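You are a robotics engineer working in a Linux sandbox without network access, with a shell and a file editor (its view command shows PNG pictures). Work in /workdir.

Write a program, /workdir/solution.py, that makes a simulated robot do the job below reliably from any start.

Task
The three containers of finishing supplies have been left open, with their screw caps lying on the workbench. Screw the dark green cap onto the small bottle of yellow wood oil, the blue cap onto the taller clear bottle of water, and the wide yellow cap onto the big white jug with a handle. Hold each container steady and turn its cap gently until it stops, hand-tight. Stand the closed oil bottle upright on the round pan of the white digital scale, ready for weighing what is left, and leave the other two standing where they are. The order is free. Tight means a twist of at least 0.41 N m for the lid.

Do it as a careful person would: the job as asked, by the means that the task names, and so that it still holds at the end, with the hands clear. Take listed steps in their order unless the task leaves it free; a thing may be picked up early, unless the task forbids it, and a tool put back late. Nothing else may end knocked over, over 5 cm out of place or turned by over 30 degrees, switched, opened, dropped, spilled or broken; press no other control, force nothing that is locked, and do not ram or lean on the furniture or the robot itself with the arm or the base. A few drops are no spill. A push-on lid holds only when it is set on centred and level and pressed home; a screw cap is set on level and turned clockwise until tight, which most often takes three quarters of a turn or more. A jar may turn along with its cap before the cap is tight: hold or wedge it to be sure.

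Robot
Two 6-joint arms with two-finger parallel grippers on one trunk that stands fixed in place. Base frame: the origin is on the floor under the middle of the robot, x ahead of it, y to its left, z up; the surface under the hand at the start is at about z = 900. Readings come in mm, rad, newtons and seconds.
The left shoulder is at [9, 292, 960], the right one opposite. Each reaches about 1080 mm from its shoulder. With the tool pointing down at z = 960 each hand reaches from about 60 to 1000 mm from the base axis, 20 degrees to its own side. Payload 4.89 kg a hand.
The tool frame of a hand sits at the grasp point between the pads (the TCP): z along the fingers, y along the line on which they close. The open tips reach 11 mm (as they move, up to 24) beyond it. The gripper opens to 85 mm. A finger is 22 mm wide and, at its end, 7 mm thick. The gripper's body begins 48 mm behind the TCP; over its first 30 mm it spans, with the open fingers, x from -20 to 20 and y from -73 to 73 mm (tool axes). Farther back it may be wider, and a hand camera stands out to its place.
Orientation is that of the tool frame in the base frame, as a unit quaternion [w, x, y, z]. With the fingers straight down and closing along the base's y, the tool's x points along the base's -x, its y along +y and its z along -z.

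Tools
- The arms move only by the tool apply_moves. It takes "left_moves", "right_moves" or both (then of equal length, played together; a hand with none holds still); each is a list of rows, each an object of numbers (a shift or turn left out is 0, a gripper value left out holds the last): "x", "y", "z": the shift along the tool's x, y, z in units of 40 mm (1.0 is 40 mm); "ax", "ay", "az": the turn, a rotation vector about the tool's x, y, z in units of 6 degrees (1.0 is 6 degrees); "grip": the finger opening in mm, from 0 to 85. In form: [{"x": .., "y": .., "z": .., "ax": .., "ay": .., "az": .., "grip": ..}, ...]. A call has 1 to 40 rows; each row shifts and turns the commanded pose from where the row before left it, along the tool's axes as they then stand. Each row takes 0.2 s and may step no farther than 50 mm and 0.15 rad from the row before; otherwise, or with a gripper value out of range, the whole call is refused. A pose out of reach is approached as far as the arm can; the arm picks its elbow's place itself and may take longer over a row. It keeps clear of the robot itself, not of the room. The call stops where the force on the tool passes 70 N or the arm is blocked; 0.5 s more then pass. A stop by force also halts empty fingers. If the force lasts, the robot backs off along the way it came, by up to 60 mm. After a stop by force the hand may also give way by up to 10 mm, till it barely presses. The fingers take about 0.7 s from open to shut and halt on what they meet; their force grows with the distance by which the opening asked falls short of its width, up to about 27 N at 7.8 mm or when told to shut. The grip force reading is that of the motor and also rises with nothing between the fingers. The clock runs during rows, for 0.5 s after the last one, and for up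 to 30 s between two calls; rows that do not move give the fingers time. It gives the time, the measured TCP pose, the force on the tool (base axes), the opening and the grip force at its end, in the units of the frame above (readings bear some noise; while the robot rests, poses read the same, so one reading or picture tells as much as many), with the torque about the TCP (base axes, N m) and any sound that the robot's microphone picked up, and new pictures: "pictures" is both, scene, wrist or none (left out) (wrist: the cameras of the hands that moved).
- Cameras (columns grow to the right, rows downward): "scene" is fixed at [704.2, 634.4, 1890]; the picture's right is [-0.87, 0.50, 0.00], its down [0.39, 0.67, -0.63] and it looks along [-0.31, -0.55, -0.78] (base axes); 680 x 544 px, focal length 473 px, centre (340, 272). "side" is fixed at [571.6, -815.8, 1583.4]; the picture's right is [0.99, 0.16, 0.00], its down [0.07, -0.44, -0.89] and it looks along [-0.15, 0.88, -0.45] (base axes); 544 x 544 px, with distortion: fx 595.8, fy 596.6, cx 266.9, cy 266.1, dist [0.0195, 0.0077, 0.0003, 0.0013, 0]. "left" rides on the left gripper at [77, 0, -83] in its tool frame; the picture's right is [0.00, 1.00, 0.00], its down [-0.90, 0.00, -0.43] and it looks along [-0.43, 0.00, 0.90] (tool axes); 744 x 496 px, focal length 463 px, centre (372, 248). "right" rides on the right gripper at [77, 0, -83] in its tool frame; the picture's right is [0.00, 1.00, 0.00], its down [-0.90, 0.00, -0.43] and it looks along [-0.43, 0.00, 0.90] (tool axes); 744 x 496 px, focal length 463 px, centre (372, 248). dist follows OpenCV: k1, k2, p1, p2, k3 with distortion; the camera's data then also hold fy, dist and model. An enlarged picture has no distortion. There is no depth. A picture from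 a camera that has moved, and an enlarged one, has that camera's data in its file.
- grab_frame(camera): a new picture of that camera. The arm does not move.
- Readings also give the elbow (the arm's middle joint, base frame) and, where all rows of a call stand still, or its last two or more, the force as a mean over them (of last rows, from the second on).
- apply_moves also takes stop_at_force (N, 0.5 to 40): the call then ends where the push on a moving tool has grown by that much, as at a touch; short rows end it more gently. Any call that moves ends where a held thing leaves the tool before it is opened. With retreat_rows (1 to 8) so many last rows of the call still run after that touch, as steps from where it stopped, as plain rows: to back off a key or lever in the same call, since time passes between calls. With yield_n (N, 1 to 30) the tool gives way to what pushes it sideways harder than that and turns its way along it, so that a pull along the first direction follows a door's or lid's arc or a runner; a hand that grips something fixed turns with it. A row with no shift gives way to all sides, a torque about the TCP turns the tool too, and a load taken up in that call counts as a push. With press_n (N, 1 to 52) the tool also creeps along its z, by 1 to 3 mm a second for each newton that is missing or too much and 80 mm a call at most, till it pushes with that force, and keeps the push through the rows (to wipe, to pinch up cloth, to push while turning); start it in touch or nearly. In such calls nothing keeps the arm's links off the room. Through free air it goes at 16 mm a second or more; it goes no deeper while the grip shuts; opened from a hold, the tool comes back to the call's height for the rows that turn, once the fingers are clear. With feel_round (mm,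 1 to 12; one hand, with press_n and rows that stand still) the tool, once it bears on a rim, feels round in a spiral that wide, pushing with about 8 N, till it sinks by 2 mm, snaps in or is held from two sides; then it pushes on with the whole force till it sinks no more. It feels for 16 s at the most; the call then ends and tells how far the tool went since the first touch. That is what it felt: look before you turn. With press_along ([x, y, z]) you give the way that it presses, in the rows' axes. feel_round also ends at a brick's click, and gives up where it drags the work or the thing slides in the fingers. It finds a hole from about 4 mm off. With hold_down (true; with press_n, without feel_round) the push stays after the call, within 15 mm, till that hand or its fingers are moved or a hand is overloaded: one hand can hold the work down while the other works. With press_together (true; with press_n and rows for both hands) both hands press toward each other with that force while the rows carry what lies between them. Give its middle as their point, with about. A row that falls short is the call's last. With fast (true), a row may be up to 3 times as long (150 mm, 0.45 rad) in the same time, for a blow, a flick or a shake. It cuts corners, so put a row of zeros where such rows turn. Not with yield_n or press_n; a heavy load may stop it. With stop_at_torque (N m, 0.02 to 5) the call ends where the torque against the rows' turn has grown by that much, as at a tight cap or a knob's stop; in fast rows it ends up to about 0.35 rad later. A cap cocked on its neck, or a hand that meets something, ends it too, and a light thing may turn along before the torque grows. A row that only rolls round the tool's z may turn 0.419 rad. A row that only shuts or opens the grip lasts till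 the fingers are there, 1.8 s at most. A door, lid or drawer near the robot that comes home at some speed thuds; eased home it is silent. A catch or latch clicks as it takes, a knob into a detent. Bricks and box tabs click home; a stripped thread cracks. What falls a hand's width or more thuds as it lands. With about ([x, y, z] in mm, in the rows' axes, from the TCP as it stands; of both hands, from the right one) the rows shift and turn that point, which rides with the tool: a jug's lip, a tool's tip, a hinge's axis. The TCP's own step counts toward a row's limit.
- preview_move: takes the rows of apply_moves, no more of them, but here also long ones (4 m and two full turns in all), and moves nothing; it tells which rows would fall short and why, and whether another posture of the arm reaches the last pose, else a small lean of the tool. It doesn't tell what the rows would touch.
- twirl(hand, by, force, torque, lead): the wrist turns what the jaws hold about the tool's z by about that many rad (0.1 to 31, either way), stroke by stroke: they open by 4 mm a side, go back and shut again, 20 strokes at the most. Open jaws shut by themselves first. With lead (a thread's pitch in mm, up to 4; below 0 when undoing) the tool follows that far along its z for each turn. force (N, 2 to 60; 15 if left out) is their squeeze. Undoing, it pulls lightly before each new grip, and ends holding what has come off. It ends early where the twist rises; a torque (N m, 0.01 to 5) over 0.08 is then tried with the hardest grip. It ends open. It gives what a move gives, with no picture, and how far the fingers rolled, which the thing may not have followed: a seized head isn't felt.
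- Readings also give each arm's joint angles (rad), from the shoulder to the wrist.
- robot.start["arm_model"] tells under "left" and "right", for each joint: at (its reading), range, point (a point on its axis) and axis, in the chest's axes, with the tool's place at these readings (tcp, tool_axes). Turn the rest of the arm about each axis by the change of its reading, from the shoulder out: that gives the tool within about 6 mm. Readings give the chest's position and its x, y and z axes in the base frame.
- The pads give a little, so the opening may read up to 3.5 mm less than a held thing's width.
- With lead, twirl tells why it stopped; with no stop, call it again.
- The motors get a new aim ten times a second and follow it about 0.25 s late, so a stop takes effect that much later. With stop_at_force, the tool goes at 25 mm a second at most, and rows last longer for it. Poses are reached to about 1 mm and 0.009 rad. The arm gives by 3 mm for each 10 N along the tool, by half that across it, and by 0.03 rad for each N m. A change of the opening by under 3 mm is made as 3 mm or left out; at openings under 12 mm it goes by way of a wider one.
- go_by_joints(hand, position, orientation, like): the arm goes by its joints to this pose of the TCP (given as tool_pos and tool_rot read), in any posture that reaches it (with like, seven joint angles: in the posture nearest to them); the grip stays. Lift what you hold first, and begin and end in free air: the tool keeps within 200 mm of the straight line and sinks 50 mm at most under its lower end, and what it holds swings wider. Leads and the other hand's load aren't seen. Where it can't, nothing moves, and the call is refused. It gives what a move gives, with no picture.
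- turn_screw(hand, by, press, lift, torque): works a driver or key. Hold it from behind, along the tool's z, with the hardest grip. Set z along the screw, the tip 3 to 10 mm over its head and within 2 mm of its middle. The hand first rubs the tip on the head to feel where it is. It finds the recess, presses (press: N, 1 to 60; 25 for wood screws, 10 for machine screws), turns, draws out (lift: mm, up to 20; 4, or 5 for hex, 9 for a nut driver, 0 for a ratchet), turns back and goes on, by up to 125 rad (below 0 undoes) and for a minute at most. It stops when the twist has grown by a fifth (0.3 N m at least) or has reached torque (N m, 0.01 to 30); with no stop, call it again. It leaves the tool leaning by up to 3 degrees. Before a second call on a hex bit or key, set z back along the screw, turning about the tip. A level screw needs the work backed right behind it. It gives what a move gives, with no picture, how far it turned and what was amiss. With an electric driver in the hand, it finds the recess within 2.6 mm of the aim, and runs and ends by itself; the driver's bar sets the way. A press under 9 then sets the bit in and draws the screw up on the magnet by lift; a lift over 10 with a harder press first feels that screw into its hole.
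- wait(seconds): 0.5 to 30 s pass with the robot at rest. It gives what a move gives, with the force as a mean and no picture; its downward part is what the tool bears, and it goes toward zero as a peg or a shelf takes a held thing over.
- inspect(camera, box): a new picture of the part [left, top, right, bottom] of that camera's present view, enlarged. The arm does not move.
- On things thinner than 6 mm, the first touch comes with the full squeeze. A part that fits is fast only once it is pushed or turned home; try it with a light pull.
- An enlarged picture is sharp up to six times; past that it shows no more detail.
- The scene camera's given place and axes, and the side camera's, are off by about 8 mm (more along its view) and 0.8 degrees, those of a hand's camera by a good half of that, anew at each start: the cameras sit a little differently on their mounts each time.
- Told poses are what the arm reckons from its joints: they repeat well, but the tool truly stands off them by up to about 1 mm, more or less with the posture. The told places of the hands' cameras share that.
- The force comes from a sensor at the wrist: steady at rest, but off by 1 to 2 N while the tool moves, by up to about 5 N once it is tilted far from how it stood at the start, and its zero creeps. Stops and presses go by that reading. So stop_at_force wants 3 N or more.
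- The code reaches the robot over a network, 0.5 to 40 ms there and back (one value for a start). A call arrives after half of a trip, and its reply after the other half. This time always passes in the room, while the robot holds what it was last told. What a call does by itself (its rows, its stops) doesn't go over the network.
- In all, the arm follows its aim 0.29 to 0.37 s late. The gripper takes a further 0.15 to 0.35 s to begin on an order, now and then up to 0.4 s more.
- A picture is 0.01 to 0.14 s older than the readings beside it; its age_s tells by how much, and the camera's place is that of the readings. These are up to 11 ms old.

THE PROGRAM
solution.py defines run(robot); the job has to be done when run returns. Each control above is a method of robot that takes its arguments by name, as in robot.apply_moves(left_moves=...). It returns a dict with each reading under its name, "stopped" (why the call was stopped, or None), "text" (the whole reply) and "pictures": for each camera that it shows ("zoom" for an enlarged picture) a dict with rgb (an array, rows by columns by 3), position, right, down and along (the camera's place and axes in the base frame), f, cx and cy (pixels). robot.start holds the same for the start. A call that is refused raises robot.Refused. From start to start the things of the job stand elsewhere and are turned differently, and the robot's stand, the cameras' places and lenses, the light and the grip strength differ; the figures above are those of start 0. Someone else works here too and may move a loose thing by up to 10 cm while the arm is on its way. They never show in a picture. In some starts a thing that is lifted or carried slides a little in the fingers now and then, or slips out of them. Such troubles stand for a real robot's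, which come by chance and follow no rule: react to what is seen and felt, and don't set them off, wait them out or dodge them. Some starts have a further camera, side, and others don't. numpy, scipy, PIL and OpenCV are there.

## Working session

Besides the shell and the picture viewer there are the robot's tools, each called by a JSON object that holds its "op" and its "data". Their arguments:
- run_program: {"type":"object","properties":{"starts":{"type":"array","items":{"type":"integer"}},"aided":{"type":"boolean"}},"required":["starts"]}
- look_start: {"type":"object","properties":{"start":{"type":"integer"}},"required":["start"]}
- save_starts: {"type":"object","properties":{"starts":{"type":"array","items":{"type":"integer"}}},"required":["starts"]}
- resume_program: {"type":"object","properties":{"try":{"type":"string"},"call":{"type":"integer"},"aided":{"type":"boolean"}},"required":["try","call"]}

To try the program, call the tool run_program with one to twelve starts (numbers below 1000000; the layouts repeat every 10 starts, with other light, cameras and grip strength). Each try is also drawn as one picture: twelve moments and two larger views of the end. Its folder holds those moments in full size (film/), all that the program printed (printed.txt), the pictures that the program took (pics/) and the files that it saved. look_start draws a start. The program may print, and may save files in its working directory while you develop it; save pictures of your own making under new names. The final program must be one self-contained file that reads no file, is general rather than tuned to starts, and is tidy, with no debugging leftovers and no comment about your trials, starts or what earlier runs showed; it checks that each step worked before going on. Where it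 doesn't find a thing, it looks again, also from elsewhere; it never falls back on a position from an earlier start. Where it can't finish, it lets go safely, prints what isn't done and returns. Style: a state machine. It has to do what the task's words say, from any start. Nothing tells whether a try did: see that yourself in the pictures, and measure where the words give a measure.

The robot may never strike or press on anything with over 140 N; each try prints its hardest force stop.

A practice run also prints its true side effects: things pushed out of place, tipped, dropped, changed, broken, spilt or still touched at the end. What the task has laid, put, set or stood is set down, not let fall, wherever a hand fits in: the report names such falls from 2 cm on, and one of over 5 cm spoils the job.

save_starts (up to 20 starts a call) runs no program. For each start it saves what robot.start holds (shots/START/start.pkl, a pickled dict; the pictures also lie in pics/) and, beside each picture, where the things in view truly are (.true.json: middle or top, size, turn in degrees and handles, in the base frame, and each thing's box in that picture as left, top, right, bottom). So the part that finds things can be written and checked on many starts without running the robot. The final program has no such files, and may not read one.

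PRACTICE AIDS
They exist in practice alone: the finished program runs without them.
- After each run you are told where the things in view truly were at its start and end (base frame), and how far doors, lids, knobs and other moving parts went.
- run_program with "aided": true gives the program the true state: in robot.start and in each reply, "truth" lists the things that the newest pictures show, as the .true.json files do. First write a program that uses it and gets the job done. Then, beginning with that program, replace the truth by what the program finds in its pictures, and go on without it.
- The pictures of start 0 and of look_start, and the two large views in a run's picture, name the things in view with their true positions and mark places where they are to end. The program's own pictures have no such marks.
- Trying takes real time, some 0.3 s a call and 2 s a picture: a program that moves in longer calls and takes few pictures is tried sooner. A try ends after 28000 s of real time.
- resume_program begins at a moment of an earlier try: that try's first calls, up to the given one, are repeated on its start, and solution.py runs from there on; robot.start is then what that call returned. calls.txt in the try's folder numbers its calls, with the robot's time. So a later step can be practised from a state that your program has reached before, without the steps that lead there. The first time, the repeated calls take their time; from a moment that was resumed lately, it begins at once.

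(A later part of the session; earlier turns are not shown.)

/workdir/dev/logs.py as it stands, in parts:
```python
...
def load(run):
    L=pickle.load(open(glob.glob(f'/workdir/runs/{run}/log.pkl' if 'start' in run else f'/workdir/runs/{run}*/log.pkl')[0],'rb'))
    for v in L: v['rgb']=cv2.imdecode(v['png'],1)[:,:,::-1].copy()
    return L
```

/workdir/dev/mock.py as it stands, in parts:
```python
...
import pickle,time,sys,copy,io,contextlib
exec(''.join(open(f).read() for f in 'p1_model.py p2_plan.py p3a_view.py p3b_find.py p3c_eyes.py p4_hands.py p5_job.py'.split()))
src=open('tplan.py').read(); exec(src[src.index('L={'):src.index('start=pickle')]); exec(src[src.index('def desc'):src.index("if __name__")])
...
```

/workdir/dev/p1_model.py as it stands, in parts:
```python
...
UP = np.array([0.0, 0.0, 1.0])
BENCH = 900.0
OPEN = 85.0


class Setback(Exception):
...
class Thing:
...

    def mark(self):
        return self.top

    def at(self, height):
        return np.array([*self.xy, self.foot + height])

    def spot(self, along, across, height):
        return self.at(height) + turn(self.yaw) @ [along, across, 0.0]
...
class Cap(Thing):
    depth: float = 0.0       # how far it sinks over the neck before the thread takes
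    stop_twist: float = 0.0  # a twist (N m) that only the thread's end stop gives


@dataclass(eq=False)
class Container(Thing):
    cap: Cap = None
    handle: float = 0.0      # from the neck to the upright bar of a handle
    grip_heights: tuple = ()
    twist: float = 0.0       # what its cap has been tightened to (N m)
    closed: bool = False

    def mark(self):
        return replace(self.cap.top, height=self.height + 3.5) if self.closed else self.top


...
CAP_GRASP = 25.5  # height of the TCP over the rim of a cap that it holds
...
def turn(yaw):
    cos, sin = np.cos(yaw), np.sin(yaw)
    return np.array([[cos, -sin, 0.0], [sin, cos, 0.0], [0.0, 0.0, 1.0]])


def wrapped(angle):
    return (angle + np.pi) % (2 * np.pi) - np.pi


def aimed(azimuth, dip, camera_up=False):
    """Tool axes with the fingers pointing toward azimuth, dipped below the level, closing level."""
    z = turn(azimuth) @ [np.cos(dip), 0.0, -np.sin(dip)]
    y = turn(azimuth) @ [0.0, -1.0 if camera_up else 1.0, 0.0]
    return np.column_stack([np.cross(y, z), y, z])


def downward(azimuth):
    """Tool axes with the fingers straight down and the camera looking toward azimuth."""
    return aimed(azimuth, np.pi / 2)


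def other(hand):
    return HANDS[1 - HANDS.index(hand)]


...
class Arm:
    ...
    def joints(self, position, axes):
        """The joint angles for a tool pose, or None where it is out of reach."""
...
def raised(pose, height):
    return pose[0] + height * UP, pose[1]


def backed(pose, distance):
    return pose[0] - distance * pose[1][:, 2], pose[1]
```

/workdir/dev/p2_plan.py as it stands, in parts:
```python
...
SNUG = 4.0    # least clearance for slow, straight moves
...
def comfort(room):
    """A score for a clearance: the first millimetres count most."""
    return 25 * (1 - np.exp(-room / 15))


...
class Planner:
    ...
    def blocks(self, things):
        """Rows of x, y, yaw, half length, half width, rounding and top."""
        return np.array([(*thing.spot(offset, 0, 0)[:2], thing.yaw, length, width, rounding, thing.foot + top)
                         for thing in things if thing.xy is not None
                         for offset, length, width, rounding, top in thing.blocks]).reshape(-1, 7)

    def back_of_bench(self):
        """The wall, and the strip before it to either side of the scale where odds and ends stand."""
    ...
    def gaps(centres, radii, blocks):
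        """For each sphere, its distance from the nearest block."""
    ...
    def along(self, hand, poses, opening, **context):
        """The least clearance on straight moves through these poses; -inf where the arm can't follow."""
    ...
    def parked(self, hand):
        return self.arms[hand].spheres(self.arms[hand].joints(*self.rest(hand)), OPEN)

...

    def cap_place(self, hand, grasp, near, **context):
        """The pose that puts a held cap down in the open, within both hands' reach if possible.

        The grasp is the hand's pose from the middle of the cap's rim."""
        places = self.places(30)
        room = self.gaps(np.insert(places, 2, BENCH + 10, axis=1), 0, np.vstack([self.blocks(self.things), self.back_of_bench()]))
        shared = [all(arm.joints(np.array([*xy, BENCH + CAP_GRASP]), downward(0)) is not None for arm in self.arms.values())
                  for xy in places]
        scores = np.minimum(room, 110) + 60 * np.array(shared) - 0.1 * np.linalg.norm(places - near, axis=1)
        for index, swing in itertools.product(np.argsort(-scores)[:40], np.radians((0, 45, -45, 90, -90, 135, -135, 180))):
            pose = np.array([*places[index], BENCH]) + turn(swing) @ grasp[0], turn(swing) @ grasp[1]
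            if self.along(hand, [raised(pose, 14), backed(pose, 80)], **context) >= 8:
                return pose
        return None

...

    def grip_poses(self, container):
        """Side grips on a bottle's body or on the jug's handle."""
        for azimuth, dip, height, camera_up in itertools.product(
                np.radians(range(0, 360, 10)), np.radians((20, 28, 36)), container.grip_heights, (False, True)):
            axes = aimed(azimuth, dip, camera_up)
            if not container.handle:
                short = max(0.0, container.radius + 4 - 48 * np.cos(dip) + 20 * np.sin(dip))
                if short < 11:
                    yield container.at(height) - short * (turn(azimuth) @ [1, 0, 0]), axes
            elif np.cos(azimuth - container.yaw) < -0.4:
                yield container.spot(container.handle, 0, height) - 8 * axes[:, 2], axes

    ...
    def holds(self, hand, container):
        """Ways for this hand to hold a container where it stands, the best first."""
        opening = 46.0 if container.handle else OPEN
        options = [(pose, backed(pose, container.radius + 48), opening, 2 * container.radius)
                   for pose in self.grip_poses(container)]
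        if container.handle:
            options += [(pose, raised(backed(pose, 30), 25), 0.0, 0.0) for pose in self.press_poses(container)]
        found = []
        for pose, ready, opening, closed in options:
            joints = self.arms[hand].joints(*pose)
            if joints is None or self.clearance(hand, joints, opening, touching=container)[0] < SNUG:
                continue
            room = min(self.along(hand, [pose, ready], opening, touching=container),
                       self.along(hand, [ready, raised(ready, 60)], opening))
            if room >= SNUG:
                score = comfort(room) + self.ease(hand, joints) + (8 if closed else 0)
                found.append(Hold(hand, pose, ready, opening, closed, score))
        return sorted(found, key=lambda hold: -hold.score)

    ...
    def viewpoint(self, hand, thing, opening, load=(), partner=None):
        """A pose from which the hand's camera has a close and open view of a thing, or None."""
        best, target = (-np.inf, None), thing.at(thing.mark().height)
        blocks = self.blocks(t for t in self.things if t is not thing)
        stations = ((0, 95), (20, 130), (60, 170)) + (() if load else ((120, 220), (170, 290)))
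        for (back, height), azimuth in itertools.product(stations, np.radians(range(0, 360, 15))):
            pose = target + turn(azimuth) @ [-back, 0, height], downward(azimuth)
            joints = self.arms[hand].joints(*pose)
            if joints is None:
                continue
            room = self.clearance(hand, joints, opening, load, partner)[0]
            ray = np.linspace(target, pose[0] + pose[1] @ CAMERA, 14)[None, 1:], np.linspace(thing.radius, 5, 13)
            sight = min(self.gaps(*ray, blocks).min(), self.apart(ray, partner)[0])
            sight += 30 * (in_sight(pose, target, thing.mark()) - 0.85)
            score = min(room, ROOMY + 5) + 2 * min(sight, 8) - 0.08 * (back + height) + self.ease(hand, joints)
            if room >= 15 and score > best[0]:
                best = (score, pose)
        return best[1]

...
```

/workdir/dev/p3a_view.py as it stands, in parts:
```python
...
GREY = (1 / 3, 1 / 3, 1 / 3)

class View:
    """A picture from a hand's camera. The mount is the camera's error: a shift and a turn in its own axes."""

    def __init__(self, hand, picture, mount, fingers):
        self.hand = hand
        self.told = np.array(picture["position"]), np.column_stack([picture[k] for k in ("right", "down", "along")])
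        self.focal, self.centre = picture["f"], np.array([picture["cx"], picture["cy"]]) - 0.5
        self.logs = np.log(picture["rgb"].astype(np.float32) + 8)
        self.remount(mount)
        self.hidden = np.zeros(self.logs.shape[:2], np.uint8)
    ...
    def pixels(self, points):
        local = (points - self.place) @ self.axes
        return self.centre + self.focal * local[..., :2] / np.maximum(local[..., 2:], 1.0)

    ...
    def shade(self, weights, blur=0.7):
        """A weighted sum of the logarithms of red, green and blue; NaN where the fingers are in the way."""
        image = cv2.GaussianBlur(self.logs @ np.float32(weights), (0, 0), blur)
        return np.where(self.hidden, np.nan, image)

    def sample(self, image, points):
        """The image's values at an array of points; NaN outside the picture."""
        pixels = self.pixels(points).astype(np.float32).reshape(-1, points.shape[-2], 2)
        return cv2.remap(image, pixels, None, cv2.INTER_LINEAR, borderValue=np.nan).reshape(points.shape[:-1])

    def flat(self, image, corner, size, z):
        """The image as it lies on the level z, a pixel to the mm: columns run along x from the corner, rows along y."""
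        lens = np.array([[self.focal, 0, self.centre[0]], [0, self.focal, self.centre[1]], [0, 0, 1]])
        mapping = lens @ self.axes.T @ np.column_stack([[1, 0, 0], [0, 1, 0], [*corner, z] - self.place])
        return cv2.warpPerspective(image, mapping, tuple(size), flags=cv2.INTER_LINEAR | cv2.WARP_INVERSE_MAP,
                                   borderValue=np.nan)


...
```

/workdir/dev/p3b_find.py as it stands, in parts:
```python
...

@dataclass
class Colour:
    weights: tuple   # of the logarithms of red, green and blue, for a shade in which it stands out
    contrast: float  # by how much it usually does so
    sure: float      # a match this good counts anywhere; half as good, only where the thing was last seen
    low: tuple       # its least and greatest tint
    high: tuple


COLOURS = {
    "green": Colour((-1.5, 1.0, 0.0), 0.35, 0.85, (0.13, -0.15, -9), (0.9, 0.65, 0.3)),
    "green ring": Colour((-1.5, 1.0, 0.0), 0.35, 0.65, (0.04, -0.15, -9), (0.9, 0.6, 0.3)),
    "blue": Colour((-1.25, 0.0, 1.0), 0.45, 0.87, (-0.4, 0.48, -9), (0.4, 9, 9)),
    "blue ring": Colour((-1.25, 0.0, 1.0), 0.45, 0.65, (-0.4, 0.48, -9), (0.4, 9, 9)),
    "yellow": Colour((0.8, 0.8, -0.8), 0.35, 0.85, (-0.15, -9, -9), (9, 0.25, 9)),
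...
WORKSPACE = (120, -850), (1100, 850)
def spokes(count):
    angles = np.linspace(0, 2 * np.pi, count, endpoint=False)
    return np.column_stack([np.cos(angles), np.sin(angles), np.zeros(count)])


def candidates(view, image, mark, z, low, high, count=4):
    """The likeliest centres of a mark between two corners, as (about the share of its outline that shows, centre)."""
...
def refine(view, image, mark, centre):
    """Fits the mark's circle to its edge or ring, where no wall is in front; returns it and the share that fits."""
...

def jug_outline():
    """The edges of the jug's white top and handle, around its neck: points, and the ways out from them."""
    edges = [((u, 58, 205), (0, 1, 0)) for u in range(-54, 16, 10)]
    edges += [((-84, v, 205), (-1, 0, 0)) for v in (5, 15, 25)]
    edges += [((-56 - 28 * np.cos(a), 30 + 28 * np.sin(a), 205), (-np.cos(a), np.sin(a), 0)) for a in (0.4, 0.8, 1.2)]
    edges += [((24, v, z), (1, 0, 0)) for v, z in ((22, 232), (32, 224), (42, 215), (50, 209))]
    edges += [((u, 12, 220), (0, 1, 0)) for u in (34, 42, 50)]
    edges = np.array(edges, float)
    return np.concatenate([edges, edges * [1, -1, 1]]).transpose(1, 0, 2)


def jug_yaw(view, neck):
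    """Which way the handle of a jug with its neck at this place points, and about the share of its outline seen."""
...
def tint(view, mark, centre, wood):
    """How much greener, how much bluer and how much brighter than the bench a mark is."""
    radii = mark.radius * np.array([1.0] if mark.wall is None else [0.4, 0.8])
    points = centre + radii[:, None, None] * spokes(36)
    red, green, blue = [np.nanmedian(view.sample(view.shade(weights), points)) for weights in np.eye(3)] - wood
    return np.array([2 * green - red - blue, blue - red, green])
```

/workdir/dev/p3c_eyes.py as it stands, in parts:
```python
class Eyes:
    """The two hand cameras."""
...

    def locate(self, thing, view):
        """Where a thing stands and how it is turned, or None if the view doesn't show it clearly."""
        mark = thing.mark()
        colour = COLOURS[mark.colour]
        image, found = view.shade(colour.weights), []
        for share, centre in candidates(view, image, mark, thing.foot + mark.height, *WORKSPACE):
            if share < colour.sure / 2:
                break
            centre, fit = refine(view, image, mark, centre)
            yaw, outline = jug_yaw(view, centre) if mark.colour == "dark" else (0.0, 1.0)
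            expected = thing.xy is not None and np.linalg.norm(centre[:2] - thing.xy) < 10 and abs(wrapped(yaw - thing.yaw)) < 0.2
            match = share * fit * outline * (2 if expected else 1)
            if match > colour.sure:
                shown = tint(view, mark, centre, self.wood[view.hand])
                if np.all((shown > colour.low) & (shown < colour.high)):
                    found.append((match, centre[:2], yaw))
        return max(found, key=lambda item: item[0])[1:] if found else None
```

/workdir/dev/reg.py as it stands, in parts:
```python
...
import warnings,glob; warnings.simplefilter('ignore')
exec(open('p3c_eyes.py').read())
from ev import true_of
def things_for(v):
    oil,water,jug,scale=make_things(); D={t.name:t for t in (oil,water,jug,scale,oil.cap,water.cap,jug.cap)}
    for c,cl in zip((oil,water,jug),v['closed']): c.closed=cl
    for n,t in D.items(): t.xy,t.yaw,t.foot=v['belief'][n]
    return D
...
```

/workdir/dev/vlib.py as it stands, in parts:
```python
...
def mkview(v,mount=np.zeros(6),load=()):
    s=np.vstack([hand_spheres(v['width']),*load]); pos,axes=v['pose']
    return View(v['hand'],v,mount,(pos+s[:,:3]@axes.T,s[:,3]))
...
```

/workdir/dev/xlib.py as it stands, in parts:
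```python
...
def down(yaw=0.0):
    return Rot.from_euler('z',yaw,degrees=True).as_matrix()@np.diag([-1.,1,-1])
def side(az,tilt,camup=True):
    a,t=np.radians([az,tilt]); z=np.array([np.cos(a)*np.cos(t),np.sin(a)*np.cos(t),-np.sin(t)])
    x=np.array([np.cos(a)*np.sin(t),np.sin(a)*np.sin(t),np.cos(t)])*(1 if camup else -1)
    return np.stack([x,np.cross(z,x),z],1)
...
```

View /workdir/dev/tmp/s.png

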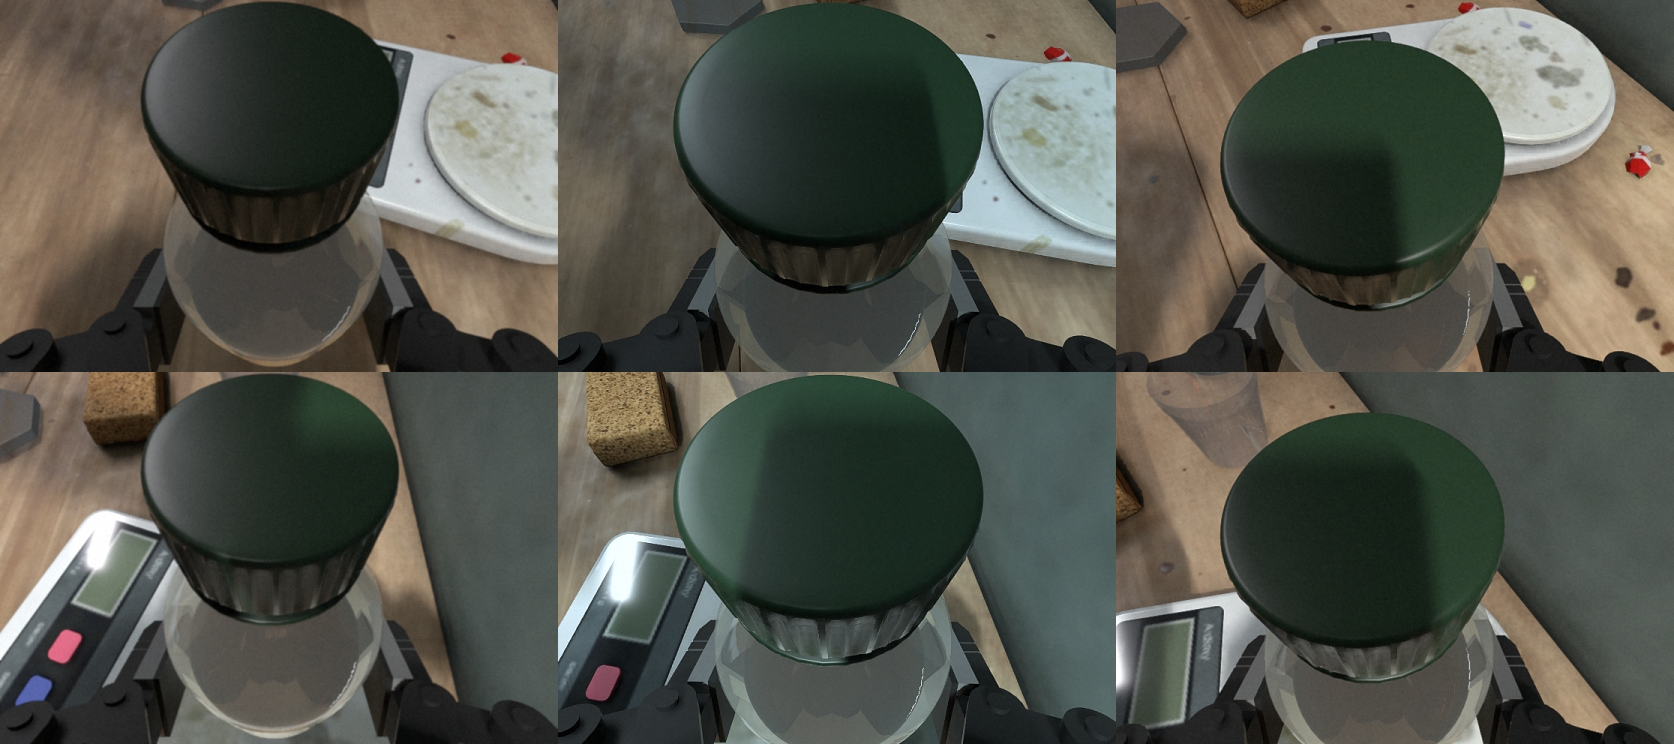

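```bash
cd /workdir/dev; mkdir -p bak1; cp p*.py bak1/; python - <<'E'
def sub(f,*pairs):
    s=open(f).read()
    for a,b in zip(pairs[::2],pairs[1::2]):
        assert s.count(a)==1,(f,s.count(a),a)
        s=s.replace(a,b)
    open(f,'w').write(s)

sub('p1_model.py',
'''    def mark(self):
        return self.top

''','''    def mark(self):
        return self.top

    def shape(self):
        return self.blocks

''',
'''    stop_twist: float = 0.0  # a twist (N m) that only the thread's end stop gives
''','''    stop_twist: float = 0.0  # a twist (N m) that only the thread's end stop gives
    fallen: bool = False     # whether it has ever slipped out, and so may lie any way up
    lie: int = TOP_UP        # on its side, its top faces toward yaw

    def shape(self):
        return ((0, self.height / 2, self.radius, 0, 2 * self.radius),) if self.lie == ON_SIDE else self.blocks

    def middle(self, lie):
        """The height of its middle over the bench when it lies this way."""
        return self.radius if lie == ON_SIDE else self.height / 2
''',
'''OPEN = 85.0
''','''OPEN = 85.0
TOP_UP, ON_SIDE, TOP_DOWN = range(3)  # how a cap lies, in quarter turns from the right way up
''',
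'''        return replace(self.cap.top, height=self.height + 3.5) if self.closed else self.top
''','''        return replace(self.cap.top, height=self.height + (3.3 if self.twist else 6.2)) if self.closed else self.top
''')

s=open('p2_plan.py').read()
a=s.index('    def cap_place('); b=s.index('    def grip_poses(')
s=s[:a]+'''    def cap_place(self, pick, near, **context):
        """The pose that puts a held cap down in the open, within both hands' reach if possible, and the place."""
        places = self.places(30)
        blocks = np.vstack([self.blocks(self.things), self.back_of_bench()])
        room = self.gaps(np.insert(places, 2, BENCH + 10, axis=1), 0, blocks)
        shared = [all(arm.joints(np.array([*xy, BENCH + CAP_GRASP]), downward(0)) is not None for arm in self.arms.values())
                  for xy in places]
        scores = np.minimum(room, 130) + 60 * np.array(shared) - 0.1 * np.linalg.norm(places - near, axis=1)
        for index, swing in itertools.product(np.argsort(-scores)[:40], np.radians((0, 45, -45, 90, -90, 135, -135, 180))):
            pose = np.array([*places[index], BENCH]) + turn(swing) @ pick.laid[0], turn(swing) @ pick.laid[1]
            if self.along(pick.hand, [raised(pose, 14), backed(raised(pose, 14), 80)], **context) >= 8:
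                return pose, places[index], pick.azimuth + swing + np.pi
        return None

    def cap_pick(self, cap, hands, leans, tipping=False):
        """The best way to take a cap off the bench with the fingers at one of these leans, or None.

        Tipping swings them over to the opposite lean, which turns the cap a quarter turn toward the right way up."""
        picks, lie = [], cap.lie - tipping
        azimuths = np.radians(range(0, 360, 15)) if cap.lie != ON_SIDE else [cap.yaw + np.pi]
        for hand, lean, azimuth, camera_up in itertools.product(hands, np.radians(leans), azimuths, (False, True)):
            axes, laid_axes = (aimed(azimuth, np.pi / 2 - lean + swing, camera_up) for swing in (0, tipping * np.pi / 2))
            flat_axes = laid_axes if cap.lie == ON_SIDE else axes
            pinch = (9.5 + 7 * abs(flat_axes[2, 0]) - cap.height / 2) * flat_axes[2] - [0, 0, 16]
            pinch = np.array([0, 0, -16]) if lie == cap.lie == ON_SIDE else pinch
            taken, laid = (cap.middle(cap.lie) * UP + axes @ pinch, axes), (cap.middle(lie) * UP + laid_axes @ pinch, laid_axes)
            pose = cap.at(0) + taken[0], axes
            room = self.along(hand, [pose, backed(pose, 80)], 2 * cap.radius + 18, touching=cap, partner=self.parked(other(hand)))
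            if room >= SNUG and min(axes[2, 0], laid_axes[2, 0]) > -0.72:
                aslant = abs(np.arcsin(axes[2, 0]) - 0.5)
                score = comfort(room) - 2 * abs(self.arms[hand].joints(*pose)[5]) - 5 * abs(lean) - 15 * aslant
                picks.append(Pick(hand, leans, tipping, azimuth, taken, laid, score))
        return max(picks, key=lambda pick: pick.score, default=None)

'''+s[b:]
open('p2_plan.py','w').write(s)
sub('p2_plan.py',
'''top in thing.blocks])''','''top in thing.shape()])''',
'''@dataclass
class Capping:''','''@dataclass
class Pick:
    """How a hand takes a cap. Its poses are given from the bench under the cap, as it is taken and as it is laid down."""
    hand: str
    leans: tuple
    tipping: bool
    azimuth: float
    taken: tuple
    laid: tuple
    score: float


@dataclass
class Capping:''',
'''        options = [(pose, backed(pose, container.radius + 48), opening, 2 * container.radius)
''','''        options = [(pose, raised(backed(pose, container.radius + 48), 0 if container.handle else 20), opening, 2 * container.radius)
''',
'''        stations = ((0, 95), (20, 130), (60, 170)) + (() if load else ((120, 220), (170, 290)))
''','''        stations = ((-25, 95), (-25, 130), (0, 170)) if load else ((0, 95), (20, 130), (60, 170), (120, 220), (170, 290))
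''')

sub('p3a_view.py',
'''        pixels = self.pixels(points).astype(np.float32).reshape(-1, points.shape[-2], 2)
        return cv2.remap(image, pixels, None, cv2.INTER_LINEAR, borderValue=np.nan).reshape(points.shape[:-1])
''','''        return values_at(image, self.pixels(points).reshape(-1, points.shape[-2], 2)).reshape(points.shape[:-1])
''',
'''class View:
''','''def values_at(image, pixels):
    return cv2.remap(image, pixels.astype(np.float32), None, cv2.INTER_LINEAR, borderValue=np.nan)


class View:
''')

s=open('p3b_find.py').read()
s=s.replace('''def jug_outline():''','''def blobs(view, image, radius, z, count=3):
    """The centres of the spots of about this radius that stand out the most on the level z."""
    low, high = np.array(WORKSPACE)
    level = view.flat(image, low, high - low, z)
    seen = np.isfinite(level).astype(np.float32)
    near, wide = (cv2.GaussianBlur(np.nan_to_num(level), (0, 0), width) / (cv2.GaussianBlur(seen, (0, 0), width) + 1e-6)
                  for width in (0.4 * radius, radius))
    scores, found = (near - wide) * seen, []
    for _ in range(count):
        spot = cv2.minMaxLoc(scores)[3]
        found.append(np.array([*low + spot, z]))
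        cv2.circle(scores, spot, int(2 * radius), -1, -1)
    return found


def fit_lying(view, image, cap, centre):
    """Fits the outline of a cap on its side; returns its centre, the yaw of its axis and the share that stands out."""
    grid = np.array(list(itertools.product(np.linspace(-1, 1, 9), repeat=3))) * [0.6 * cap.radius, 0.6 * cap.radius, 1.4]
    ring, ways = cap.radius * spokes(32), spokes(72)[:, :2]
    rims = np.vstack([ring[:, ::-1] + [side * cap.height / 2, 0, 0] for side in (-1, 1)])
    best, scale = np.array([*centre[:2], 0.0]), view.focal / np.linalg.norm(centre - view.place)
    for spread, margin in ((1.0, 3.0), (0.35, 1.5), (0.12, 1.0)):
        trials = best + spread * grid
        centres = np.insert(trials[:, :2], 2, centre[2], axis=1)[:, None]
        turns = Rotation.from_rotvec(trials[:, 2:] * UP).as_matrix().transpose(0, 2, 1)
        middles = view.pixels(centres)
        support = ((view.pixels(centres + rims @ turns) - middles) @ ways.T).max(axis=1)
        reach = (support[..., None] / np.maximum(ways @ ways.T, 1e-3)).min(axis=1)
        inside, outside = (values_at(image, middles + (reach + side * max(margin * scale, 2))[..., None] * ways) for side in (-1, 1))
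        contrast = np.nan_to_num((inside - outside) / COLOURS[cap.top.colour].contrast)
        index = np.clip(contrast, -0.5, 2).mean(axis=1).argmax()
        best = trials[index]
    return centres[index, 0], best[2], np.clip(2 * contrast[index], 0, 1).mean()


def hollowness(view, cap):
    """By how much a flat cap's upper end is darker inside than at its rim, as its open end is."""
    radii = cap.radius - np.array([1.3, 5.0])
    rim, inside = view.sample(view.shade(GREY), cap.at(cap.height) + radii[:, None, None] * spokes(48))
    return np.nanmedian(rim - inside)


def jug_outline():''')
open('p3b_find.py','w').write(s)

s=open('p3c_eyes.py').read()
a=s.index('    def locate(')
s=s[:a]+'''    def has_tint(self, view, mark, centre):
        shown, colour = tint(view, mark, centre, self.wood[view.hand]), COLOURS[mark.colour]
        return np.all((shown > colour.low) & (shown < colour.high))

    def confirm(self, thing, view):
        """The exact place and yaw of a thing whose mark shows where it is expected, in whatever light; or None."""
        mark = thing.mark()
        image = view.shade(COLOURS[mark.colour].weights)
        for share, centre in candidates(view, image, mark, thing.foot + mark.height, thing.xy - 5, thing.xy + 5, 1):
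            centre, fit = refine(view, image, mark, centre)
            yaw = jug_yaw(view, centre)[0] if mark.colour == "dark" else thing.yaw
            if share > 0.3 and fit > 0.52:
                return centre[:2], yaw if abs(wrapped(yaw - thing.yaw)) < 0.2 else thing.yaw
        return None

    def locate(self, thing, view):
        """Where a thing stands and how it is turned, or None if the view doesn't show it clearly."""
        mark = thing.mark()
        colour = COLOURS[mark.colour]
        image, found = view.shade(colour.weights), []
        for share, centre in candidates(view, image, mark, thing.foot + mark.height, *WORKSPACE):
            if share < colour.sure / 2:
                break
            centre, fit = refine(view, image, mark, centre)
            yaw, outline = jug_yaw(view, centre) if mark.colour == "dark" else (thing.yaw, 1.0)
            expected = thing.xy is not None and np.linalg.norm(centre[:2] - thing.xy) < 10 and abs(wrapped(yaw - thing.yaw)) < 0.2
            match = share * fit * outline * (2 if expected else 1)
            if match > colour.sure and self.has_tint(view, mark, centre):
                found.append((match, centre[:2], yaw))
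        return max(found, key=lambda item: item[0])[1:] if found else None

    def locate_lying(self, cap, view):
        """The same for a cap on its side. Which end is its top is taken from what was known before."""
        image, found = view.shade(COLOURS[cap.top.colour].weights), []
        for centre in blobs(view, image, cap.radius, BENCH + cap.radius):
            centre, yaw, share = fit_lying(view, image, cap, centre)
            if share > 0.8 and self.has_tint(view, replace(cap.top, radius=cap.height / 2), centre):
                found.append((share, centre[:2], cap.yaw + wrapped(2 * (yaw - cap.yaw)) / 2))
        return max(found, key=lambda item: item[0])[1:] if found else None
'''
open('p3c_eyes.py','w').write(s)
E
python - <<'E'
import os; os.chdir('/workdir/dev')
exec(open('reg.py').read().split("if __name__")[0])
import glob
for run in sorted(os.path.basename(d) for d in glob.glob('../runs/01[23]*')):
    L=load(run); out=[]
    for i,v in enumerate(L):
        if 'fetch_cap' in v['where'] and 'found' in v:
            view=mkview(v,v['mount']); D=things_for(v); n=list(v['found'])[0]; cap=D[n]; E=Eyes.__new__(Eyes); r=E.confirm(cap,view)
            if r is None: out.append(f'{i}-'); continue
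            cap.xy=r[0]; out.append(f'{i}{n[0]} {hollowness(view,cap):.2f}')
    print(run,out)
E
```

```text
012_start0 ['22d -0.04', '23d -0.03']
012_start3 ['22d -0.01', '23d -0.02']
012_start5 ['20d -0.01', '21d -0.02']
013_start20 ['16d -0.07', '17d -0.03', '34b 0.01', '35b -0.01', '43y -0.12', '44y -0.02', '49y -0.00', '50y 0.04', '55y -0.01', '56y 0.01', '61y 0.02', '62y -0.03']
013_start23 ['18d -0.01', '19d -0.01']
013_start24 ['19d -0.08', '20d -0.08', '43b -0.16', '44b -0.19', '52y -0.14', '53y -0.05', '57y 0.73', '58y 0.74', '61y 0.75', '62y 0.82']
```

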